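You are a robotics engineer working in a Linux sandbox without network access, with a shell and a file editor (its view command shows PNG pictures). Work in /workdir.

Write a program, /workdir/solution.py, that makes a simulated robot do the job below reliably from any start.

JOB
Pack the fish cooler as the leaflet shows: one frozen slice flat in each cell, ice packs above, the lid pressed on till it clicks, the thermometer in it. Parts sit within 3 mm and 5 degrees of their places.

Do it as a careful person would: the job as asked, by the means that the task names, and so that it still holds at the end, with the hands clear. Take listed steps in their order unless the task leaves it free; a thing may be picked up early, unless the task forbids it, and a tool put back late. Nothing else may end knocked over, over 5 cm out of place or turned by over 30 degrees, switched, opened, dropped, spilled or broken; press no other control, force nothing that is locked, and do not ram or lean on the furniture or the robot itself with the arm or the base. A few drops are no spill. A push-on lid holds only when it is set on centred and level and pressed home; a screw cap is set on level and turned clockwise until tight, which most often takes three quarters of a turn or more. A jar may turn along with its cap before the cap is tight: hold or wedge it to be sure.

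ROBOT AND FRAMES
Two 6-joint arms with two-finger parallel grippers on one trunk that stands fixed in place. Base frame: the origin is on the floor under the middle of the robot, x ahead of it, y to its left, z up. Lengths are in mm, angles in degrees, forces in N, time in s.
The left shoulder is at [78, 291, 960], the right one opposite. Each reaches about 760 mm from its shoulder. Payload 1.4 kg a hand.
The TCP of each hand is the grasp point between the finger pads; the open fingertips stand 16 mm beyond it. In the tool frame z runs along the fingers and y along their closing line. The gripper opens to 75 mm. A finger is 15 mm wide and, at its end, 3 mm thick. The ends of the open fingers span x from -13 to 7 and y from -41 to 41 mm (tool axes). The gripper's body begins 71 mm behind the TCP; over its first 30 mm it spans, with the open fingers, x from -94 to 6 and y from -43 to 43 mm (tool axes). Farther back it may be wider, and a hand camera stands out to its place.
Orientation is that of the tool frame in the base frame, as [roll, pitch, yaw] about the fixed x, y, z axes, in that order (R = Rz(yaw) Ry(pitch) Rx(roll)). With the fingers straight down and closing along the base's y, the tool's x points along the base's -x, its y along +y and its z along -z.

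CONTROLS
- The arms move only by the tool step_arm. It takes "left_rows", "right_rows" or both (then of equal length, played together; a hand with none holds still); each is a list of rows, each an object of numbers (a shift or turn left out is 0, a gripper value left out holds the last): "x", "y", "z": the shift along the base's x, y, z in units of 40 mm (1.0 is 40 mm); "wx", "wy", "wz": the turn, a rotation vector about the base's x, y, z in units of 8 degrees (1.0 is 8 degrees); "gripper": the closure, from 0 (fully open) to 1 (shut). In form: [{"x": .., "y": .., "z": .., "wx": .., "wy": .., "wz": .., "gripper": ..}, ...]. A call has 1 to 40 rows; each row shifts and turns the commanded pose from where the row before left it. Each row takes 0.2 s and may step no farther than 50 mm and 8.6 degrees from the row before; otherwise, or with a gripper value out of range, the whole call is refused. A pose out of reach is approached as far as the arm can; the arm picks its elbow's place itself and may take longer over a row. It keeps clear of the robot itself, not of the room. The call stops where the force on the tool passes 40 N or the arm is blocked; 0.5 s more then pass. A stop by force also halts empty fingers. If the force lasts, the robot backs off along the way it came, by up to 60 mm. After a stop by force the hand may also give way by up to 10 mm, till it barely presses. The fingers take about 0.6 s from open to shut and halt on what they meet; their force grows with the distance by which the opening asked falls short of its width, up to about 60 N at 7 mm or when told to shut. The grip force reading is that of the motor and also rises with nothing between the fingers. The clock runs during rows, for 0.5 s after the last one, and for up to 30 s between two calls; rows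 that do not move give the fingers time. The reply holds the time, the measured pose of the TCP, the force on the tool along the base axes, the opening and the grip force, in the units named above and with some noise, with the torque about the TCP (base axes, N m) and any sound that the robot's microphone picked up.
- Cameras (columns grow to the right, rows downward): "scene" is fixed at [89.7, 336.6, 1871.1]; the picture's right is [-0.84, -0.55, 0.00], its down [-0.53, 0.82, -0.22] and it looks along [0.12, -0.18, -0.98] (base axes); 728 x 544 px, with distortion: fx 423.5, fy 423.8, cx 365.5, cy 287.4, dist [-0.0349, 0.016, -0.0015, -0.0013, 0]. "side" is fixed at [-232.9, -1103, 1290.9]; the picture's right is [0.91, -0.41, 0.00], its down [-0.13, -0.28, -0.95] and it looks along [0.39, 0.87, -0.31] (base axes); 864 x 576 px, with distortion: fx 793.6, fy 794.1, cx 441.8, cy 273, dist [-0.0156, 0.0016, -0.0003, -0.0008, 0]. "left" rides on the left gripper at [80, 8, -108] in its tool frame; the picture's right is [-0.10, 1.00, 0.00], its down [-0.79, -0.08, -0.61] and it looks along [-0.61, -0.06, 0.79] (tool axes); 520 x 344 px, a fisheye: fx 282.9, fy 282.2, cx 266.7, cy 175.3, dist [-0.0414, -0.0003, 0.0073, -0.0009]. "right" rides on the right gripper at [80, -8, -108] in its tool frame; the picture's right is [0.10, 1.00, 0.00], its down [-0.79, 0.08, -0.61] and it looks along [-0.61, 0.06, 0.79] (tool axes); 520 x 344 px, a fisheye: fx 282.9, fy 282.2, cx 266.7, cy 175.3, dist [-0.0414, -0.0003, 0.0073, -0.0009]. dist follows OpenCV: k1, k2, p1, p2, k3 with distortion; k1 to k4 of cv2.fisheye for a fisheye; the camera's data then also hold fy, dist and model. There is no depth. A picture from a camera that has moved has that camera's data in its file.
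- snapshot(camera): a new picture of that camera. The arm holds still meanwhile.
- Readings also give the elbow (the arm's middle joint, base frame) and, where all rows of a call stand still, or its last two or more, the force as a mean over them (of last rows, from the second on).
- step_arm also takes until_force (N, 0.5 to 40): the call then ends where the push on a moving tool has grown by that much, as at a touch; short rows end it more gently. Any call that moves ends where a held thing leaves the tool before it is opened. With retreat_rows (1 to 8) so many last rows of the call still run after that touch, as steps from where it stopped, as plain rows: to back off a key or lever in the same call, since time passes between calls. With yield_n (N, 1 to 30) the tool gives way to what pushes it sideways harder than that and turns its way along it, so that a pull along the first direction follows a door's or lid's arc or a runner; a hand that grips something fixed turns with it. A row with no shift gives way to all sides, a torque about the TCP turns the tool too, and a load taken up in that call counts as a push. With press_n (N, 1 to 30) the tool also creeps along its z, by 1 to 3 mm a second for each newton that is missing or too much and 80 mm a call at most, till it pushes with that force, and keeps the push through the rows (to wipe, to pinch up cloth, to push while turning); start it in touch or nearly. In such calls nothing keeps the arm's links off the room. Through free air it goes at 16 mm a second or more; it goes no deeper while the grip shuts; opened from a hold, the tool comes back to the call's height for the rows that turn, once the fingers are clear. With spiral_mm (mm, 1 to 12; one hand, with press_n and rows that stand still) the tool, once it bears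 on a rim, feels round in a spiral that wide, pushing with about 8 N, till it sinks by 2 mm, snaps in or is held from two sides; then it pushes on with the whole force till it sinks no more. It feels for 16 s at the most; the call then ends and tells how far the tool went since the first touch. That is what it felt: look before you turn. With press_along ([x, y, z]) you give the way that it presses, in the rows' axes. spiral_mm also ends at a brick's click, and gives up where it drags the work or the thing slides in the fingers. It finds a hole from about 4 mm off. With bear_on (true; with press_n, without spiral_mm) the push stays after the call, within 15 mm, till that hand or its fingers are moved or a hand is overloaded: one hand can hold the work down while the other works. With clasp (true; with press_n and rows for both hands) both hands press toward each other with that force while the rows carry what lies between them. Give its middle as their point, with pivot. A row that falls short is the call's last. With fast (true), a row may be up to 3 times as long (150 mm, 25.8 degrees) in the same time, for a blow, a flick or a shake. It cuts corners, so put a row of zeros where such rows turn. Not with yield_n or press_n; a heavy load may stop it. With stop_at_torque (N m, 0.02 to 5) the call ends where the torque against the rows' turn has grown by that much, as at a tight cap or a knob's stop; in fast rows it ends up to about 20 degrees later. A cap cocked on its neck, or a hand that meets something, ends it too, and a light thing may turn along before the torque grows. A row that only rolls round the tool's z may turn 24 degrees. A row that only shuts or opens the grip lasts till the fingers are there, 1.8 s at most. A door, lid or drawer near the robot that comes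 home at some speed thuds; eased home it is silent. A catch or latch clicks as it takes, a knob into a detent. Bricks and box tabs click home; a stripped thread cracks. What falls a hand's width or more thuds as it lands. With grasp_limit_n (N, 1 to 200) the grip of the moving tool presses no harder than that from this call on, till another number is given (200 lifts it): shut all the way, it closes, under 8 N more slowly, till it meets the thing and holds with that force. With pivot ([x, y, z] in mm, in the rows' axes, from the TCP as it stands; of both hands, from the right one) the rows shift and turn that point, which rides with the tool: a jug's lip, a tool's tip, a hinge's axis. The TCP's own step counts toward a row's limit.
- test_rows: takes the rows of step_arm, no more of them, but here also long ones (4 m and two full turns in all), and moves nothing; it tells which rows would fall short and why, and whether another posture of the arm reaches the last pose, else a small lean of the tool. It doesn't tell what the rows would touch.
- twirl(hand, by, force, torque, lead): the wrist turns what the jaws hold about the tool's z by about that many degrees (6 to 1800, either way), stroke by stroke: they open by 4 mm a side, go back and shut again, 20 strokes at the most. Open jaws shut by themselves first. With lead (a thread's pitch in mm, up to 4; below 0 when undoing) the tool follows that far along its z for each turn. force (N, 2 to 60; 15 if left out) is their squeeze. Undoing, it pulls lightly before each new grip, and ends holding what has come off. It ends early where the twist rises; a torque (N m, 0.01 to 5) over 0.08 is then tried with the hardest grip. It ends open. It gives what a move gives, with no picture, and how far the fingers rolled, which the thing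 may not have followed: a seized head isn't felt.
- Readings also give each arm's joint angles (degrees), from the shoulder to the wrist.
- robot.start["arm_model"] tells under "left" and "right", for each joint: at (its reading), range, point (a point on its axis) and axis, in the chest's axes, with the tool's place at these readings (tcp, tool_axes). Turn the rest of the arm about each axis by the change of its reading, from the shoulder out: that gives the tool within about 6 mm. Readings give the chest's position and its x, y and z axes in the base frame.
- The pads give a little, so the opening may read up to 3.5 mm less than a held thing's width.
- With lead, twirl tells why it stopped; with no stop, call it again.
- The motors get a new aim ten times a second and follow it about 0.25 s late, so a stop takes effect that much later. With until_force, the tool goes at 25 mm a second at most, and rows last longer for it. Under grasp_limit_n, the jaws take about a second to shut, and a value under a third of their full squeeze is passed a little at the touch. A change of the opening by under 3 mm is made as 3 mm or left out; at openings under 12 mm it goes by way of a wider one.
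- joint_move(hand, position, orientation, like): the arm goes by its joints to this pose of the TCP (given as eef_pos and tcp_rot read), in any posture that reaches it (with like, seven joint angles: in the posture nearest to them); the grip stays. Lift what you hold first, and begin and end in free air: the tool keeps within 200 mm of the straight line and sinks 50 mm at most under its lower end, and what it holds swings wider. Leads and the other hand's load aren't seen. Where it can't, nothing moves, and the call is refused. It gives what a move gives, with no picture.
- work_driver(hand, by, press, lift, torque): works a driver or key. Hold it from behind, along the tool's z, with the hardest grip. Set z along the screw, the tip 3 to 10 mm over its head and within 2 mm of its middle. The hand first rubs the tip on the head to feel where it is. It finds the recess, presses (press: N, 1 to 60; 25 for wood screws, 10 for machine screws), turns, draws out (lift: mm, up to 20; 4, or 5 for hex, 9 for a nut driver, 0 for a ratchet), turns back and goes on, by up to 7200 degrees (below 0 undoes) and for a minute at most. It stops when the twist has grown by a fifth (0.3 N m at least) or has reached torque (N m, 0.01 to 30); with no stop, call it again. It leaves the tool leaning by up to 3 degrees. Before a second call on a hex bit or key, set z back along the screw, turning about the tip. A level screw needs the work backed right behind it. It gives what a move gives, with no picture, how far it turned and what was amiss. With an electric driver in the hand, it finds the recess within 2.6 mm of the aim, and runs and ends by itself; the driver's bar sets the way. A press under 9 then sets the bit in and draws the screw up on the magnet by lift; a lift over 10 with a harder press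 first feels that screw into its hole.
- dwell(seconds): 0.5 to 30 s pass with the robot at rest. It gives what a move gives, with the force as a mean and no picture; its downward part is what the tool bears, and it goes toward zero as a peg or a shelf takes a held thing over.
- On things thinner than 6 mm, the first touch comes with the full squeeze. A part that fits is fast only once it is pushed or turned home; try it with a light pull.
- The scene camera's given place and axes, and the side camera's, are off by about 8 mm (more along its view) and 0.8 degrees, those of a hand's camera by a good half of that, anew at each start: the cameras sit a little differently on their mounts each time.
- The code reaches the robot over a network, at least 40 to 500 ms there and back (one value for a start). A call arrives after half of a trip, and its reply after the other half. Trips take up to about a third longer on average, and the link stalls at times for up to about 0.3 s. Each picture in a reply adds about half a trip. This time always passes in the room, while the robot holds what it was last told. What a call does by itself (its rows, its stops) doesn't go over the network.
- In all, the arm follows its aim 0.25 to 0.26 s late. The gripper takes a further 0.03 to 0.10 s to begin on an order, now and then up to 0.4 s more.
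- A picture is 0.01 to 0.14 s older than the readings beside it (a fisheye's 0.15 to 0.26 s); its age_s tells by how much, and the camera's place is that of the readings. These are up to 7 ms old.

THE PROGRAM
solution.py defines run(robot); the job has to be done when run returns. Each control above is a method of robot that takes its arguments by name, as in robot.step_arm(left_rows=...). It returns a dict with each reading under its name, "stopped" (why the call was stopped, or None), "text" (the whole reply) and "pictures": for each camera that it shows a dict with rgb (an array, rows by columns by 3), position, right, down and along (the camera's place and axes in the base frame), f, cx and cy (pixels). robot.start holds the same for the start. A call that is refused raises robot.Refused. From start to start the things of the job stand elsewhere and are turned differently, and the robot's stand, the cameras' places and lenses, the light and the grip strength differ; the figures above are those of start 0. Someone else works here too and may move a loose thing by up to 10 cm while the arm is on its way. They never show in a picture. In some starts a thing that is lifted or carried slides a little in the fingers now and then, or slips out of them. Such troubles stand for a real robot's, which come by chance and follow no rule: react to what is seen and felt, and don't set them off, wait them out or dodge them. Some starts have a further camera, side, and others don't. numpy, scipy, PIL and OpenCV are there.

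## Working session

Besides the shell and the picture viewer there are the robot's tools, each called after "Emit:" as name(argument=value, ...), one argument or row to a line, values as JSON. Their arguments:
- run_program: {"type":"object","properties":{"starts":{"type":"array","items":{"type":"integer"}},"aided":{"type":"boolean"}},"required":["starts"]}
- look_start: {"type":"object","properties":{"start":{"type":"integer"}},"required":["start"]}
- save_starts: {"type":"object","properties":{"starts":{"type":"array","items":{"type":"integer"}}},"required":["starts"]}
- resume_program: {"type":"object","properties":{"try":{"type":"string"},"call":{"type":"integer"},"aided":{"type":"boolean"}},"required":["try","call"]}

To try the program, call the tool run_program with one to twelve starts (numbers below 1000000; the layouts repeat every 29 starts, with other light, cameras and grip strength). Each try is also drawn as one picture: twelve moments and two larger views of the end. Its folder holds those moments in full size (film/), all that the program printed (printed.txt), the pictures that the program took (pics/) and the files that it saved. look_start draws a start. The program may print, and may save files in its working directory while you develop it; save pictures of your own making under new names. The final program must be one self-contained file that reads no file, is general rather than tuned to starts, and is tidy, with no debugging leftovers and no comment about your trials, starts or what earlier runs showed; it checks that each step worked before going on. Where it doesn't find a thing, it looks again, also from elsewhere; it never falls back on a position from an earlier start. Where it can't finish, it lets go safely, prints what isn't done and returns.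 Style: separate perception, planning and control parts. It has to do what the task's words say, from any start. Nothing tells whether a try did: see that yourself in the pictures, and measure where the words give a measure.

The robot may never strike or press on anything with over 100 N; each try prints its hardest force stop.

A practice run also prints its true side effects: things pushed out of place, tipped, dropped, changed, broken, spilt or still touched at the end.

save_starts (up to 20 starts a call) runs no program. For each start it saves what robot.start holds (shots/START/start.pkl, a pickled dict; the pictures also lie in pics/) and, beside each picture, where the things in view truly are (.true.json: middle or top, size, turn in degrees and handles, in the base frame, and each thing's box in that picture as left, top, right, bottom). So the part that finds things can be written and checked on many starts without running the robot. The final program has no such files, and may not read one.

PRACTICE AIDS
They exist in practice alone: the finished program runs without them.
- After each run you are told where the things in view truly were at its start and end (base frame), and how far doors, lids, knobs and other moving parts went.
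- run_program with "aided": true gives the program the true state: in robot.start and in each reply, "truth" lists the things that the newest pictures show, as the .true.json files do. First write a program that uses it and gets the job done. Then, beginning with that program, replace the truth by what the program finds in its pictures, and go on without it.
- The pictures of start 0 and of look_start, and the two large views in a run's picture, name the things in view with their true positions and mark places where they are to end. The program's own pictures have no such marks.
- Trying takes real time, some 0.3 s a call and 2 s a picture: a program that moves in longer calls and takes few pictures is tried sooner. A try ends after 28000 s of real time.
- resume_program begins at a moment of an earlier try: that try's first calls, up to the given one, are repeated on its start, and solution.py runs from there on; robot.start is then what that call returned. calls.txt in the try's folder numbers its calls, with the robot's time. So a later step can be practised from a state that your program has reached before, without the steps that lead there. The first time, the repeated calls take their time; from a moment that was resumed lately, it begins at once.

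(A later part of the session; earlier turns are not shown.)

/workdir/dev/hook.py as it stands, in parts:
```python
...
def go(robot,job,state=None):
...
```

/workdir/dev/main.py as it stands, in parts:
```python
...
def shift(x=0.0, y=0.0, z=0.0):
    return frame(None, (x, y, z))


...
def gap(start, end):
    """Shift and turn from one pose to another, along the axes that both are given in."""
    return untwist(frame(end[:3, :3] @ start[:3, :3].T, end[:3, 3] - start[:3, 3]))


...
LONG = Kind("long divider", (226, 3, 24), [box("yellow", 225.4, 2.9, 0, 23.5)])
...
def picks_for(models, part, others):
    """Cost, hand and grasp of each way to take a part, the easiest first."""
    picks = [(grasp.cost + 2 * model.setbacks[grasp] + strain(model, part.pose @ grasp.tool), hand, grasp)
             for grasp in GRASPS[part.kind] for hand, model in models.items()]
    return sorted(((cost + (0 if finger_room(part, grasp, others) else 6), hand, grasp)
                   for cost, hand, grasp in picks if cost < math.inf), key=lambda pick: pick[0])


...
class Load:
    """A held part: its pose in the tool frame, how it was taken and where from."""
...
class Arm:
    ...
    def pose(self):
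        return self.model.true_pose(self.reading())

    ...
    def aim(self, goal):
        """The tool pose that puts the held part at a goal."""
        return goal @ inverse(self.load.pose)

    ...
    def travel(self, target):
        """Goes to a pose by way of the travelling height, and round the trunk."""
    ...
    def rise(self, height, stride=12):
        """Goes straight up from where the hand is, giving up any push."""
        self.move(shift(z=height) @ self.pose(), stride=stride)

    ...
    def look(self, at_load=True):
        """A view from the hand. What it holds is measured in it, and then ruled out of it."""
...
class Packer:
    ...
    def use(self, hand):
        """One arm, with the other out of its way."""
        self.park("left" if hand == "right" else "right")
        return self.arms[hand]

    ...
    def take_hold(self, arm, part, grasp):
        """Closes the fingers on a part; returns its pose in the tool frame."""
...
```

```bash
cat > /workdir/solution.py <<'EOF'
import sys; sys.path.insert(0,'/workdir/dev')
import hook, main, os
from main import *
def job(P):
    tilt,force=map(float,open('/workdir/dev/cfg.txt').read().split())
    part=[p for p in P.parts if p.kind is LONG][0]
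    cost,hand,g=next(p for p in picks_for(P.models,part,P.parts) if p[2].tilt==tilt); g.force=force
    arm=P.use(hand)
    def tr(tag):
        arm.look(at_load=False); t=[t for t in hook.ST['truth'] if 'long' in t['name']]
        print(tag,'hand',gap(p0,arm.pose()),'div',t and (np.array(t[0]['centre']),t[0]['yaw']),P.link.reply['left_force'])
    held=P.take_hold(arm,part,g); p0=arm.pose(); tr('grip')
    arm.load=Load(LONG,held,g,part.pose)
    arm.rise(50,8); tr('rise'); arm.rise(30,8); tr('rise2')
    arm.travel(arm.aim(shift(0,-150,110)@part.pose)); tr('travel')
def run(robot):
    hook.go(robot,job,'/workdir/runs/035_start108/state_62.pkl')
EOF
echo 16 35 > /workdir/dev/cfg.txt
```

```text
(no output)
```

Emit:
resume_program(
  try="035_start108",
  call=62,
  aided=true,
)

```text
start 108: the program ran to its end; ended at 170 s after 19 calls; force stops 0; side effects: divider long is still touched; picture: runs/036_start108/film.png
truly, at the start (base frame, mm): blue cooler base middle [569.0, 308.0, 771.0], turned -94.0 degrees; long divider middle [471.0, 606.0, 756.0], turned -88.0 degrees; cross divider middle [429.0, 649.0, 765.0], turned -88.0 degrees; cross divider middle [389.0, 648.0, 765.0], turned -88.0 degrees; frozen fish slice middle [402.0, 79.0, 753.0], turned -84.0 degrees; frozen fish slice middle [398.0, -13.0, 753.0], turned -98.0 degrees; frozen fish slice middle [395.0, -105.0, 753.0], turned -89.0 degrees; frozen fish slice middle [484.0, 76.0, 753.0], turned -101.0 degrees; frozen fish slice middle [481.0, -16.0, 753.0], turned -87.0 degrees; frozen fish slice middle [479.0, -107.0, 753.0], turned 84.0 degrees; ice pack middle [615.0, 72.0, 754.0], turned -92.0 degrees; ice pack middle [611.0, -20.0, 754.0], turned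 -92.0 degrees; ice pack middle [608.0, -112.0, 754.0], turned -92.0 degrees; round thermometer middle [415.0, 513.0, 761.0], turned -88.0 degrees; white cooler lid middle [599.0, 611.0, 762.0], turned -88.0 degrees; left fish tray middle [531.0, 609.0, 752.0], turned -88.0 degrees
truly, at the end (base frame, mm): blue cooler base middle [533.0, 310.0, 771.0], turned -94.0 degrees; long divider middle [472.0, 454.0, 844.0], turned -88.0 degrees; cross divider middle [429.0, 649.0, 765.0], turned -88.0 degrees; cross divider middle [389.0, 648.0, 765.0], turned -88.0 degrees; frozen fish slice middle [402.0, 79.0, 753.0], turned -84.0 degrees; frozen fish slice middle [398.0, -13.0, 753.0], turned -98.0 degrees; frozen fish slice middle [395.0, -105.0, 753.0], turned -89.0 degrees; frozen fish slice middle [484.0, 76.0, 753.0], turned -101.0 degrees; frozen fish slice middle [481.0, -16.0, 753.0], turned -87.0 degrees; frozen fish slice middle [479.0, -107.0, 753.0], turned 84.0 degrees; ice pack middle [615.0, 72.0, 754.0], turned -92.0 degrees; ice pack middle [611.0, -20.0, 754.0], turned -92.0 degrees; ice pack middle [608.0, -112.0, 754.0], turned -92.0 degrees; round thermometer middle [415.0, 513.0, 761.0], turned -88.0 degrees; white cooler lid middle [599.0, 611.0, 762.0], turned -88.0 degrees; left fish tray middle [531.0, 609.0, 752.0], turned -88.0 degrees
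grip hand [0. 0. 0. 0. 0. 0.] div (array([471., 606., 756.]), -87.0) [2.1, 0.8, 0.7]
rise hand [-2.2 -1.1 41.8 -0.4  0.7  0.1] div (array([469., 605., 797.]), -87.0) [0.5, -0.2, -0.3]
rise2 hand [-3.4 -1.2 68.4 -0.6  1.1  0.2] div (array([468., 601., 802.]), -87.0) [-0.3, -0.3, 0.7]
travel hand [   1.3 -149.6  108.6   -0.2    0.2   -0.2] div (array([472., 454., 844.]), -88.0) [1.8, 0.2, -0.2]
```

```bash
echo 16 60 > /workdir/dev/cfg.txt
```

```text
(no output)
```

Emit:
resume_program(
  try="035_start108",
  call=62,
  aided=true,
)

```text
start 108: the program ran to its end; ended at 171 s after 20 calls; force stops 0; side effects: divider long is still touched; picture: runs/037_start108/film.png
truly, at the start (base frame, mm): blue cooler base middle [569.0, 308.0, 771.0], turned -94.0 degrees; long divider middle [471.0, 606.0, 756.0], turned -88.0 degrees; cross divider middle [429.0, 649.0, 765.0], turned -88.0 degrees; cross divider middle [389.0, 648.0, 765.0], turned -88.0 degrees; frozen fish slice middle [402.0, 79.0, 753.0], turned -84.0 degrees; frozen fish slice middle [398.0, -13.0, 753.0], turned -98.0 degrees; frozen fish slice middle [395.0, -105.0, 753.0], turned -89.0 degrees; frozen fish slice middle [484.0, 76.0, 753.0], turned -101.0 degrees; frozen fish slice middle [481.0, -16.0, 753.0], turned -87.0 degrees; frozen fish slice middle [479.0, -107.0, 753.0], turned 84.0 degrees; ice pack middle [615.0, 72.0, 754.0], turned -92.0 degrees; ice pack middle [611.0, -20.0, 754.0], turned -92.0 degrees; ice pack middle [608.0, -112.0, 754.0], turned -92.0 degrees; round thermometer middle [415.0, 513.0, 761.0], turned -88.0 degrees; white cooler lid middle [599.0, 611.0, 762.0], turned -88.0 degrees; left fish tray middle [531.0, 609.0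, 752.0], turned -88.0 degrees
truly, at the end (base frame, mm): blue cooler base middle [533.0, 310.0, 771.0], turned -94.0 degrees; long divider middle [470.0, 458.0, 867.0], turned -88.0 degrees; cross divider middle [429.0, 649.0, 765.0], turned -88.0 degrees; cross divider middle [389.0, 648.0, 765.0], turned -88.0 degrees; frozen fish slice middle [402.0, 79.0, 753.0], turned -84.0 degrees; frozen fish slice middle [398.0, -13.0, 753.0], turned -98.0 degrees; frozen fish slice middle [395.0, -105.0, 753.0], turned -89.0 degrees; frozen fish slice middle [484.0, 76.0, 753.0], turned -101.0 degrees; frozen fish slice middle [481.0, -16.0, 753.0], turned -87.0 degrees; frozen fish slice middle [479.0, -107.0, 753.0], turned 84.0 degrees; ice pack middle [615.0, 72.0, 754.0], turned -92.0 degrees; ice pack middle [611.0, -20.0, 754.0], turned -92.0 degrees; ice pack middle [608.0, -112.0, 754.0], turned -92.0 degrees; round thermometer middle [415.0, 513.0, 761.0], turned -88.0 degrees; white cooler lid middle [599.0, 611.0, 762.0], turned -88.0 degrees; left fish tray middle [531.0, 609.0, 752.0], turned -88.0 degrees
grip hand [0. 0. 0. 0. 0. 0.] div (array([471., 606., 756.]), -88.0) [-0.4, -0.5, 0.3]
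rise hand [-2.5  0.2 42.2 -0.5  0.8  0.2] div (array([470., 605., 798.]), -88.0) [-7.9, -4.1, -0.7]
rise2 hand [-3.1 -1.  68.  -0.7  1.2  0.2] div (array([469., 605., 823.]), -88.0) [-0.6, -0.3, 0.0]
travel hand [  -1.4 -150.   109.5   -0.1    0.1   -0.1] div (array([470., 458., 867.]), -88.0) [0.3, 0.8, 0.4]
```

```bash
cd /workdir/dev; wc -l src/*.py main.py; cat build.sh; cat src/a_head.py; cat src/d_plan.py
```

```text
   108 src/a_head.py
   601 src/b_perc.py
   202 src/c_kin.py
   207 src/d_plan.py
   759 src/e_ctrl.py
  1877 main.py
  3754 total
#!/bin/bash
cd /workdir/dev; cat src/*.py > main.py
"""Packs the fish cooler: dividers, slices, ice packs, lid and thermometer, in the leaflet's order.

Lengths are in mm and angles in degrees. Poses are 4 x 4 matrices. A part's own frame has its origin
in the middle of its underside, x along its length and z up.

Perception  finds the parts by their coloured outlines and fits their poses to the pictures.
Planning    models the arms and chooses the hand, the grasp and the way for each part.
Control     moves the arms, and checks each pick and each placing by sight and by touch.
"""
import copy
import math
import re
from collections import Counter
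from dataclasses import dataclass, replace

import cv2
import numpy as np
from scipy.linalg import block_diag
from scipy.ndimage import map_coordinates
from scipy.spatial.transform import Rotation

TABLE = 740.0
TRAY = 744.0
WORK_AREA = (150, 740, -460, 760)
PLATFORM_EDGE = (172.0, 875.0)      # x and z of the edge of the trunk that hides what lies near it


# ======================================================================================================
# Geometry
# ======================================================================================================

def frame(rotation=None, position=(0, 0, 0)):
    pose = np.eye(4)
    if rotation is not None:
        pose[:3, :3] = rotation
    pose[:3, 3] = position
    return pose


def shift(x=0.0, y=0.0, z=0.0):
    return frame(None, (x, y, z))


def turn(axis, angle):
    i, j = {"x": (1, 2), "y": (2, 0), "z": (0, 1)}[axis]
    pose = np.eye(4)
    pose[i, i] = pose[j, j] = math.cos(math.radians(angle))
    pose[j, i] = math.sin(math.radians(angle))
    pose[i, j] = -pose[j, i]
    return pose


def level(x, y, z, yaw):
    return shift(x, y, z) @ turn("z", yaw)


def inverse(pose):
    return frame(pose[:3, :3].T, -pose[:3, :3].T @ pose[:3, 3])


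def apply(pose, points):
    return np.asarray(points) @ pose[:3, :3].T + pose[:3, 3]


def twist(vector):
    """The pose for three shifts and a rotation vector."""
    return frame(cv2.Rodrigues(np.radians(np.asarray(vector[3:6], float)))[0], vector[:3])


def untwist(pose):
    return np.r_[pose[:3, 3], Rotation.from_matrix(pose[:3, :3]).as_rotvec(degrees=True)]


def gap(start, end):
    """Shift and turn from one pose to another, along the axes that both are given in."""
    return untwist(frame(end[:3, :3] @ start[:3, :3].T, end[:3, 3] - start[:3, 3]))


def moved(pose, step):
    """The pose after a step as gap() gives it."""
    return frame(twist(step)[:3, :3] @ pose[:3, :3], pose[:3, 3] + step[:3])


def yaw_of(pose):
    return math.degrees(math.atan2(pose[1, 0], pose[0, 0]))


def lean_of(pose):
    return math.degrees(math.acos(min(1.0, pose[2, 2])))


def levelled(pose, z=None):
    return level(pose[0, 3], pose[1, 3], pose[2, 3] if z is None else z, yaw_of(pose))


def apart(one, other):
    """Distance between two poses as seen from above."""
    return float(np.hypot(*(one[:2, 3] - other[:2, 3])))


def unit(vectors):
    return vectors / np.maximum(np.linalg.norm(vectors, axis=-1, keepdims=True), 1e-9)


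def norm(vector):
    return float(np.linalg.norm(vector))


@dataclass(eq=False)
class Step:
    """A step of the leaflet: where parts of one kind belong in the base's frame, and how they are set there."""
    kind: Kind
    seats: list
    stations: tuple     # heights over the seat at which the hand looks and corrects its aim
    drop: float         # height over the seat at which the part is let go; below zero it is borne down
    push: float         # how far past the seat the soft arm is sent to press the part home
    spread: float       # how far the fingers open to let go


FLOOR, LEDGE, RIM = 12.0, 36.0, 62.0
BAYS = (-76.7, 0.0, 76.7)
STEPS = (Step(LONG, [shift(z=FLOOR)], (56, 32), -1.5, 25, 11),
         Step(CROSS, [level(x, 0, FLOOR, 90) for x in (-38.5, 38.5)], (55,), -1.5, 25, 11),
         Step(SLICE, [level(x, y, FLOOR, 90) for x in BAYS for y in (-37.6, 37.6)], (55,), 2.5, 0, 4.5),
         Step(ICE, [level(x, 0, LEDGE, 90) for x in BAYS], (32,), 0, 0, 5),
         Step(LID, [shift(z=60)], (12,), 1, 0, 15),
         Step(THERMOMETER, [level(0, 0, 59.3, 37)], (24,), -1.5, 30, 7))
TRAVEL_HEIGHT = 885.0


def evasion(kind, pose, back):
    """How far ahead a carried part has to go to keep off the trunk, and off the leaflet that leans at the back."""
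    x, _, z = apply(pose, kind.corners()).T
    return max(PLATFORM_EDGE[0] + 25 - x.min(), min(0.0, (back + .55 * (z - TABLE) - x).min()))


def tucked(kind, end, past, height):
    """A part over its seat with one end dipped; that end's foot is so high, and so far past its place."""
    half = kind.size[0] / 2
    return shift(end * (half + past), 0, height) @ turn("y", 7 * end) @ shift(-end * half)


@dataclass(eq=False)
class Grasp:
    """A way to hold a part: the tool's pose in the part's frame, and what the fingers meet there."""
    tool: np.ndarray
    tilt: float
    width: float
    opening: float
    force: float
    cost: float
    fits_cooler: bool


def tool_at(x, y, tip_height, yaw, tilt):
    """The tool pose with the fingertips at a point; tilted fingers point away from the camera's side."""
    return level(x, y, tip_height, yaw) @ turn("y", -tilt) @ DOWN @ shift(-1.5, 0, -16)


def grasp_family(tips, yaws, tilts, best_tilt, width, opening, force, cost=0.0, fits_cooler=True):
    return [Grasp(turn("z", flip) @ tool_at(*tips, yaw, tilt), tilt, width, opening, force,
                  cost + abs(tilt - best_tilt) / 8, fits_cooler) for flip in (0, 180) for yaw in yaws for tilt in tilts]


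GRASPS = {
    BASE: grasp_family((0, 81, 47), (0, 180), (0, 15), 0, 12, 34, 45)
    + grasp_family((120, 0, 47), (90, -90), (0, 15), 0, 12, 34, 45),
    LONG: grasp_family((-56, 0, 9), (0,), (0, 8, 16), 0, 3, 22, 35),
    CROSS: grasp_family((-18, 0, 27), (0,), (0, 8, 16, 24), 4, 3, 22, 35),
    SLICE: grasp_family((0, 0, 11), (0,), (-8, 0, 4, 10, 15, 20, 24, 28), 12, 50, 66, 20)
    + grasp_family((0, 0, 7), (0,), (-16, 36), 12, 50, 66, 20, 2, False)
    + grasp_family((0, 0, 7), (90,), (-24, -16, -8, 0, 12, 24), 12, 62, 75, 20, 5, False),
    ICE: grasp_family((-3, 0, 7.5), (0,), (0, 8, 15, 22, 30, 38), 16, 56, 72, 30)
    + grasp_family((-30, 0, 5), (0,), (30, 38, 46), 16, 56, 72, 50, 3, False),
    LID: grasp_family((56.3, 0, 21.5), (90, -90), (0, 8, 15, 22, 30, 36), 10, 56, 72, 45),
    THERMOMETER: [grasp for askew in (-60, -30, 0, 30, 60, 90) for grasp in
                  grasp_family((0, 0, 19), (askew - 37,), (-8, 0, 8, 16, 24), 6, 35, 52, 25, abs(askew) / 30)],
}


def suits_seat(kind, grasp, seat):
    """Whether the fingers' slanted backs and fronts keep off the cooler's rim at that seat."""
    backs_to_wall = kind is SLICE and (seat @ grasp.tool)[1, 0] * seat[1, 3] < 0
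    return grasp.fits_cooler and (grasp.tilt >= 10 or not backs_to_wall)


def strain(model, tool):
    """A cost for working at this pose and above it; infinite where the arm cannot."""
    leeway, clearance = model.room(tool)
    for rise in (35, TRAVEL_HEIGHT - tool[2, 3]) if leeway > 2 else ():
        leeway, clearance = np.minimum((leeway, clearance), np.add(model.room(shift(z=rise) @ tool), 2))
    if leeway <= 2 or clearance < -9:
        return math.inf
    return max(0.0, 14 - leeway) / 4 + max(0.0, 14 - clearance) * .1 + max(0.0, 4 - clearance) * .7


def finger_room(part, grasp, others):
    """Whether the open fingers come down beside the part without meeting a neighbour."""
    tips = part.pose @ grasp.tool @ shift(z=16)
    sweep = Kind("fingers", (24, grasp.opening + 12, 0), [])
    return not any(overlap(sweep, levelled(tips), other.kind, other.pose) for other in others if other is not part)


@dataclass
class Move:
    """One hand takes one part to a goal: in the base's frame if it is a seat's, else on the table."""
    cost: float
    hand: str
    part: Part
    grasp: Grasp
    goal: np.ndarray
    seat: int = None


def picks_for(models, part, others):
    """Cost, hand and grasp of each way to take a part, the easiest first."""
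    picks = [(grasp.cost + 2 * model.setbacks[grasp] + strain(model, part.pose @ grasp.tool), hand, grasp)
             for grasp in GRASPS[part.kind] for hand, model in models.items()]
    return sorted(((cost + (0 if finger_room(part, grasp, others) else 6), hand, grasp)
                   for cost, hand, grasp in picks if cost < math.inf), key=lambda pick: pick[0])


def placings_for(models, kind, base, seats):
    """Cost, goal and seat of each way to set a part in the cooler, by hand and grasp."""
    placings = {}
    for index, seat in seats.items():
        for goal in (seat, seat @ turn("z", 180)):
            for grasp in GRASPS[kind]:
                for hand, model in models.items():
                    cost = strain(model, base @ goal @ grasp.tool) if suits_seat(kind, grasp, goal) else math.inf
                    if cost < math.inf:
                        placings.setdefault((hand, grasp), []).append((cost, goal, index))
    return placings


def direct_moves(models, part, others, placings, base):
    return [Move(cost + more + abs(yaw_of(inverse(part.pose) @ base @ goal)) / 90, hand, part, grasp, goal, seat)
            for cost, hand, grasp in picks_for(models, part, others)
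            for more, goal, seat in placings.get((hand, grasp), ())]


def free_places(part, others, ground):
    """Level poses for a part within the ground's outline, with room for the fingers on both sides."""
    roomy = Kind("room", (part.kind.size[0] + 8, part.kind.size[1] + 40, 0), [])
    for x in np.arange(ground[:, 0].min() + 20, ground[:, 0].max(), 16):
        for y in np.arange(ground[:, 1].min() + 20, ground[:, 1].max(), 16):
            for yaw in range(0, 180, 20):
                pose = level(x, y, TRAY, yaw)
                inside = all(cv2.pointPolygonTest(ground, (float(a), float(b)), True) > -4
                             for a, b, _ in apply(pose, part.kind.corners()[:4]))
                if inside and not any(overlap(roomy, pose, other.kind, other.pose) for other in others
                                      if other is not part):
                    yield pose


def relay_move(models, part, others, placings, ground):
    """The best move of a part to a place on its tray from which a hand can take it to a seat."""
    best, least = None, math.inf
    picks = picks_for(models, part, others)
    for pose in sorted(free_places(part, others, ground), key=lambda pose: apart(pose, part.pose)) if picks else ():
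        if picks[0][0] + apart(pose, part.pose) / 200 > least:
            break
        onward = min(grasp.cost + strain(models[hand], pose @ grasp.tool) + min(way[0] for way in ways)
                     for (hand, grasp), ways in placings.items())
        for cost, hand, grasp in picks:
            for goal in (pose, pose @ turn("z", 180)):
                total = cost + onward + apart(goal, part.pose) / 200 + abs(yaw_of(inverse(part.pose) @ goal)) / 120
                if total < least:
                    total += strain(models[hand], goal @ grasp.tool)
                    if total < least:
                        best, least = Move(total, hand, part, grasp, goal), total
    return best


def next_move(models, choice, others, base, seats, ground):
    """The best move of one of some parts to a seat, hard seats first; failing that, a relay on the way there."""
    placings = placings_for(models, choice[0].kind, base, seats) if choice else {}
    moves = [move for part in choice for move in direct_moves(models, part, others, placings, base)]
    if moves:
        served = {move.seat: {other.part for other in moves if other.seat == move.seat} for move in moves}
        return min(moves, key=lambda move: move.cost + 2 * len(served[move.seat]))
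    for part in sorted(choice, key=lambda part: -part.pose[1, 3]):
        move = relay_move(models, part, others, placings, ground) if placings and part.kind in (SLICE, ICE) else None
        if move is not None:
            return move
    return None


def base_cost(model, base):
    """How hard the hardest seat is for that arm to serve, with the cooler standing there."""
    worst = 0.0
    for step in STEPS:
        for seat in step.seats:
            ways = placings_for({model.hand: model}, step.kind, base, {0: seat})
            worst = max(worst, min((grasp.cost + way[0] for (_, grasp), goals in ways.items() for way in goals),
                                   default=math.inf))
    return worst


def cooler_move(model, base, others):
    """The shortest slide of the cooler to where the arm serves its seats with ease; None if it stands well."""
    best, least = None, base_cost(model, base.pose)
    for distance in range(20, 141, 20):
        goal = shift(-distance if base.pose[0, 3] > 420 else distance) @ base.pose
        if least <= 2.6 or any(overlap(BASE, goal, other.kind, other.pose, -3) for other in others):
            break
        grips = [(grasp.cost + strain(model, base.pose @ grasp.tool) + strain(model, goal @ grasp.tool)
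                  + abs((goal @ grasp.tool)[1, 3] - goal[1, 3]) / 20, grasp) for grasp in GRASPS[BASE]]
        cost, grasp = min(grips, key=lambda grip: grip[0])
        there = base_cost(model, goal)
        if cost < math.inf and there < least - .3:
            best, least = Move(cost, model.hand, base, grasp, goal), there
    return best
```

```bash
cd /workdir/dev; sed -n 1,420p src/e_ctrl.py
```

```text
# ======================================================================================================
# Control
# ======================================================================================================

SNUG = 0.4      # the share of the allowed misfit beyond which a slice or an ice pack is corrected
STILL = {"x": 0.0}


class Setback(Exception):
    """A step went wrong in a way that another attempt may mend."""


class Link:
    """The robot, the newest readings that it gave, and the number of clicks that it has heard."""

    def __init__(self, robot):
        self.robot, self.reply, self.clicks = robot, robot.start, 0

    def step(self, hand, rows, **options):
        """Plays rows for one hand; returns why they were cut short, if they were."""
        try:
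            self.reply = self.robot.step_arm(**{hand + "_rows": rows}, **options)
        except self.robot.Refused as refusal:
            return f"refused: {refusal}"
        self._listen(self.reply)
        return self.reply["stopped"] or ("out of reach" if "out of reach" in self.reply["text"] else None)

    def snapshot(self, camera):
        reply = self.robot.snapshot(camera=camera)
        self._listen(reply)
        return reply["pictures"][camera]

    def _listen(self, reply):
        self.clicks += bool(re.search(r"heard:.*(click|snap)", reply.get("text", "")))


@dataclass
class Load:
    """A held part: its pose in the tool frame, how it was taken and where from."""
    kind: Kind
    pose: np.ndarray
    grasp: Grasp
    origin: np.ndarray

    def has_shifted(self):
        return abs((self.grasp.tool @ self.pose)[0, 3]) > 4.5


@dataclass
class Sitter:
    """A part on its seat: its pose in the seat's frame, the hand and grasp that set it there, and its checks.

    The lead is how far past the seat it is slid, to make up for what earlier slides fell short by.
    """
    offset: np.ndarray
    hand: str
    tool: np.ndarray
    checked: bool = False
    slides: int = 0
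    lead: tuple = (0.0, 0.0)

    def wants_sliding(self, kind):
        allowed = SNUG + .04 * self.slides + .1 * (kind is ICE)
        return kind in (SLICE, ICE) and self.slides < 8 and allowed < misfit(kind, self.offset) < math.inf


class Arm:
    """One arm, moved by where its hand truly is. Its soft joints are followed up by the readings."""

    def __init__(self, link, hand):
        self.link, self.hand = link, hand
        self.command = self.reading()
        self.bias = np.zeros(6)
        self.picture = link.reply["pictures"][hand]
        self.model = ArmModel(hand, inverse(self.command) @ stated_pose(self.picture))
        self.load, self.back = None, math.inf

    def reading(self):
        rotation = Rotation.from_euler("xyz", self.link.reply[self.hand + "_tcp_rot"], degrees=True)
        return frame(rotation.as_matrix(), self.link.reply[self.hand + "_eef_pos"])

    def pose(self):
        return self.model.true_pose(self.reading())

    def opening(self):
        return self.link.reply[self.hand + "_grip_width"]

    def holds(self):
        return self.load is not None and self.opening() > .4 * self.load.grasp.width

    def lag(self):
        """How much higher the hand stays than it would in free air: a measure of what bears it up."""
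        return self.reading()[2, 3] + self.bias[2] - self.command[2, 3]

    def error(self, target):
        return gap(self.reading(), self.model.reading_for(target))

    def aim(self, goal):
        """The tool pose that puts the held part at a goal."""
        return goal @ inverse(self.load.pose)

    # ---- Moving

    def _play(self, commands, stride):
        rows = []
        for command in commands:
            step = gap(self.command, command)
            count = max(1, math.ceil(norm(step[:3]) / stride), math.ceil(norm(step[3:]) / 8))
            row = step / count / (40, 40, 40, 8, 8, 8)
            rows += [dict(zip(("x", "y", "z", "wx", "wy", "wz"), map(float, row)))] * count
            self.command = command
        rows.append(STILL)
        for first in range(0, len(rows), 40):
            reason = self.link.step(self.hand, rows[first:first + 40])
            if reason:
                self._halt(reason)
        self._check_load()

    def _halt(self, reason):
        self.command = self.reading() if "now the measured" in reason else moved(self.reading(), self.bias)
        if "left the tool" in reason:
            self.link.step(self.hand, [STILL] * 4)
        raise Setback(f"the {self.hand} hand was stopped ({reason})")

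    def _check_load(self):
        if self.load is not None and not self.holds():
            raise Setback(f"the {self.load.kind.name} has slipped out of the fingers")

    def _way(self, targets):
        """Readings along straight lines through true poses, turning the way that suits the wrist."""
        readings, way = [self.reading()] + [self.model.reading_for(target) for target in targets], []
        for start, end in zip(readings, readings[1:]):
            first, last = joints_for(self.hand, start), joints_for(self.hand, end)
            line = end[:3, 3] - start[:3, 3]
            count = max(1, math.ceil(norm(line) / 34), math.ceil(abs(last - first)[[0, 4, 5]].max() / 7))
            way += [frame(forward(self.hand, first + share * (last - first))[:3, :3], start[:3, 3] + share * line)
                    for share in np.arange(1, count) / count] + [end]
        return way

    def _follow(self, way, stride):
        self._play([moved(pose, self.bias) for pose in way], stride)
        behind = gap(self.reading(), self.command) - self.bias
        if norm(behind[:3]) > 30:
            self._halt("far off its course")
        self.bias += .25 * np.clip(behind, -8, 8)

    def move(self, *targets, stride=36):
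        """Goes straight through true poses in free air."""
        self._follow(self._way(targets), stride)

    def travel(self, target):
        """Goes to a pose by way of the travelling height, and round the trunk."""
        here = self.pose()
        stops = [shift(z=max(0.0, TRAVEL_HEIGHT - pose[2, 3])) @ pose for pose in (here, target)]
        if apart(here, target) < 90 and norm(gap(here, target)[3:]) < 25 and here[2, 3] > TRAVEL_HEIGHT - 30:
            stops = []
        *way, end = self._way(stops + [target])
        self._follow([nearest_allowed(self.hand, shift(self._evasion(self.model.true_pose(pose))) @ pose)
                      for pose in way] + [end], 36)

    def _evasion(self, pose):
        return 0.0 if self.load is None else evasion(self.load.kind, pose @ self.load.pose, self.back)

    def rise(self, height, stride=12):
        """Goes straight up from where the hand is, giving up any push."""
        self.move(shift(z=height) @ self.pose(), stride=stride)

    def nudge(self, step, stride=10):
        self._play([moved(self.command, step)], stride)

    def settle(self, target, within=0.7, tries=7):
        """Makes up for the joints' friction and sag until the hand is at the target."""
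        for _ in range(tries):
            error = self.error(target)
            if norm(error[:2]) < within and abs(error[2]) < 2 * within and norm(error[3:]) < .6 * within:
                return
            self.nudge(.85 * error)
        if norm(self.error(target)[:3]) > 6:
            raise Setback(f"the {self.hand} hand does not get to its place")

    def lower(self, target, stride=6.0):
        """Comes down to the target in short, corrected steps; returns how far above it the hand was held up."""
        free, steer = None, np.zeros(2)
        for _ in range(30):
            error, height = self.error(target), self.reading()[2, 3]
            if error[2] > -.6:
                break
            drop = min(stride, max(.3 - error[2], 1.5))
            aside = np.clip(steer + .7 * error[:2], -7, 7) - steer
            steer += aside
            self.nudge(np.r_[aside, -drop, .7 * error[3:]])
            free = self.lag() if free is None or height - self.reading()[2, 3] > .6 * drop else free
            if self.lag() > free + 9:
                break
        return -self.error(target)[2]

    def press(self, depth):
        """Presses down by sending the soft arm that far past what it rests on, or until a click."""
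        clicks = self.link.clicks
        for _ in range(int(depth / 8) + 3):
            if self.lag() > depth or self.link.clicks > clicks:
                break
            self.nudge(np.r_[0, 0, -8, 0, 0, 0], 8)

    def ease(self):
        """Gives up a downward push, in shrinking steps so that the hand does not spring up."""
        for _ in range(4):
            if self.lag() > 7:
                self.nudge(np.r_[0, 0, .65 * (self.lag() - 2), 0, 0, 0], 6)

    def drag(self, change):
        """Sets the fingertips lightly on what lies just below them, moves it in its plane, and eases off."""
        slack = gap(self.reading(), self.command)
        for _ in range(10):
            if gap(self.reading(), self.command)[2] > slack[2] - 5:
                self.nudge(np.r_[0, 0, -2, 0, 0, 0])
        target = change @ self.pose()
        for _ in range(24):
            error = self.error(target)
            there = norm(error[:2]) < .5
            if there and abs(error[5]) < .7:
                break
            stride = np.clip(norm(error[:2]), 0 if there else 1.2, 3)
            self.nudge(np.r_[stride * unit(error[:2]), 0, 0, 0, .8 * error[5]])
        self._play([moved(self.reading(), slack)], 15)

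    def grip(self, opening, force=None):
        options = {} if force is None else {"grasp_limit_n": force}
        if force is not None or abs(opening - self.opening()) > 1.5:
            self.link.step(self.hand, [{"gripper": float(np.clip(1 - opening / 75, 0, 1))}], **options)
        if force is not None or self.opening() < min(opening, 75) - 1.5:
            self.link.step(self.hand, [STILL] * 3)

    def let_go(self, spread):
        self.load = None
        self.ease()
        self.grip(self.opening() + spread)
        self.move(shift(z=12) @ self.pose(), shift(z=55) @ self.pose(), stride=12)

    # ---- Looking

    def _view(self, pose):
        view = View(self.picture, pose)
        view.cover_hand(self.model.mount(), self.opening())
        return view

    def look(self, at_load=True):
        """A view from the hand. What it holds is measured in it, and then ruled out of it."""
        self.picture = self.link.snapshot(self.hand)
        tool = self.model.true_pose(stated_pose(self.picture) @ inverse(self.model.stated_mount))
        view = self._view(tool @ self.model.mount())
        if self.load is not None and at_load:
            pose = held_pose(view, self.load.kind, tool, tool @ self.load.pose)
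            if pose is None:
                raise Setback(f"the {self.load.kind.name} is not seen in the fingers")
            self.load.pose = inverse(tool) @ pose
        self._cover_load(view)
        view.cover_trunk()
        return view

    def _cover_load(self, view):
        if self.load is not None:
            view.cover(apply(inverse(self.model.mount()) @ self.load.pose, self.load.kind.corners(1)))

    def _has_room(self, pose):
        leeway, clearance = self.model.room(pose)
        hangs_low = self.load is not None and apply(pose @ self.load.pose, self.load.kind.corners())[:, 2].min() < 838
        return leeway > 2 and clearance > 4 and not hangs_low and self._evasion(pose) == 0

    def viewpoint(self, tool, part, lowest, also=None):
        """A pose, turned like the tool, that shows as much of a part (and of another) as can be, and that share."""
        view = self._view(np.eye(4))
        self._cover_load(view)
        points, more = part.marks(), (also or part).marks()
        best, best_merit = (None, 0.0), -math.inf
        for depth in range(70, 211, 20):
            for ahead in range(-80, 61, 20):
                for aside in range(-160, 161, 40):
                    pose = frame(tool[:3, :3], points.mean(0) - tool[:3, :3] @ (ahead, aside, depth))
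                    view.pose = pose @ self.model.mount()
                    shown = view.share_shown(points)
                    merit = .7 * shown + .3 * view.share_shown(more) - norm(pose[:3, 3] - tool[:3, 3]) / 700
                    if merit > best_merit and pose[2, 3] >= lowest and self._has_room(pose):
                        best, best_merit = (pose, shown), merit
        return best

    def look_at(self, part, tool=None, lowest=TRAVEL_HEIGHT - 10, also=None):
        """Goes to where a part shows well, with the hand turned like the tool or as suits the arm, and looks."""
        x, y = part.pose[:2, 3]
        bearing = math.degrees(math.atan2(y - 300 * SIDES[self.hand], x - 60))
        tools = [tool_at(x, y, 860, bearing + roll, tilt) for roll in (0, -30, 30) for tilt in (10, 30, -10, 45)]
        best, most = None, 0.0
        for turned in tools if tool is None else [tool] + tools:
            pose, shown = self.viewpoint(turned, part, lowest, also)
            best, most = (pose, shown) if shown > most + .1 else (best, most)
            if most > (.4 if self.load else .6):
                break
        if best is None:
            raise Setback(f"the {self.hand} hand finds no place to look at the {part.kind.name} from")
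        self.travel(best)
        return self.look()


class Packer:
    """Takes the leaflet's steps one by one, and keeps track of where everything is."""
    PARKS = ((190, 500, 990), (210, 170, 990))
    SWEEP = [shift(x, y) for y in range(620, -400, -200) for x in (300, 500)]

    def __init__(self, robot):
        self.link = Link(robot)
        self.arms = {hand: Arm(self.link, hand) for hand in SIDES}
        self.models = {hand: arm.model for hand, arm in self.arms.items()}
        self.base, self.parts, self.ground = None, [], None
        self.sitting = {step.kind.name: {} for step in STEPS}
        self.lost_at, self.clicks_before = None, 0

    # ---- Getting to know the table and the arms

    def park(self, hand, index=0):
        x, y, z = self.PARKS[index]
        target = level(x, y * SIDES[hand], z, 0) @ turn("y", -10) @ DOWN
        if apart(self.arms[hand].pose(), target) > 30:
            self.arms[hand].travel(target)

    def use(self, hand):
        """One arm, with the other out of its way."""
        self.park("left" if hand == "right" else "right")
        return self.arms[hand]

    def overhead_views(self):
        views = []
        for index in (1, 0):
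            for hand in SIDES:
                self.park(hand, index)
            views.append(View(self.link.snapshot("scene")))
        return views

    def glance(self, place):
        """A wide view of the table around a place, from the nearer hand."""
        arm = self.use("left" if place[1, 3] > 20 else "right")
        arm.grip(75)
        return arm.look_at(Part(BASE, levelled(place, TABLE - 40)))

    def find_parts(self):
        """Finds enough of the parts to steer by: from overhead, and failing that from the hands."""
        def enough():
            count = Counter(part.kind for part in parts)
            return count[BASE] and count[SLICE] + count[ICE] >= 4

        parts = survey([View(self.link.robot.start["pictures"]["scene"])] + self.overhead_views())
        if not enough():
            parts += survey([self.glance(place) for place in self.SWEEP], parts)
        if not enough():
            raise Setback("the cooler and its contents are not seen")
        self.base = next(part for part in parts if part.kind is BASE)
        self.parts = [part for part in parts if part is not self.base]
        for arm in self.arms.values():
            arm.back = self.base.pose[0, 3] + 125

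    def calibrate(self, hand):
        """Learns how the arm and its camera deviate, from pictures of the parts in many postures."""
        arm = self.use(hand)
        landmarks = [self.base] + [part for part in self.parts if part.kind in (LID, ICE, SLICE)]
        calibration = Calibration(ArmModel(hand, arm.model.stated_mount), landmarks)
        arm.model = self.models[hand] = calibration.model
        for target, tool in calibration_tour(hand, landmarks):
            pose, _ = arm.viewpoint(tool, target, 865)
            if pose is not None:
                arm.travel(pose)
                arm.look()
                calibration.add(arm.picture, arm.opening(), target)
        if calibration.pictures < 4:
            raise Setback(f"the {hand} hand does not see the parts where the fixed camera does")
        for index, part in enumerate(landmarks):
            part.pose = calibration.landmark(index)

    def prepare(self):
        self.find_parts()
        for hand in ("right", "left"):
            self.calibrate(hand)
        for step in STEPS:
            self.look_for(step.kind)
        for part in self.parts:
            if part.kind is THERMOMETER:
                self.sight(self.use("left").look_at(part), part)
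        corners = [apply(part.pose, part.kind.corners()[:4]) for part in self.parts if part.kind in (SLICE, ICE)]
        self.ground = cv2.convexHull(np.vstack(corners)[:, :2].astype(np.float32))[:, 0]
        return True

    # ---- Finding things

    def packed(self):
        return [Part(step.kind, self.base.pose @ step.seats[index] @ sitter.offset)
                for step in STEPS for index, sitter in self.sitting[step.kind.name].items()]

    def look_alikes(self, kind):
        """What might be mistaken for a loose part of that kind."""
        return ([part for part in self.packed() if part.kind is kind]
                + [part for part in self.parts if {kind, part.kind} == set(DIVIDERS)])

    def sight(self, view, part, least_seen=.3):
        """Updates a part's pose from a picture, also if it has been moved; tells whether it is there."""
        others = [other for other in self.parts if other is not part and other.kind is part.kind]
        pose = locate(view, part, others + self.look_alikes(part.kind), least_seen)
        if pose is not None:
            part.pose = pose
        return pose is not None

    def forget(self, part):
        """Drops what is known of a part, so that it is looked for anew, first around its last place."""
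        self.parts = [other for other in self.parts if other is not part]
        self.lost_at = part.pose

    def sight_cooler(self, arm, tool=None):
        view = arm.look_at(self.base, tool)
        if not self.sight(view, self.base, .2):
            found = survey(self.overhead_views(), kinds=[self.base.kind]) if arm.load is None else []
            if found:
                self.base.pose = aligned(found[0].pose, self.base.pose)
            raise Setback("the cooler is not where it was")
```

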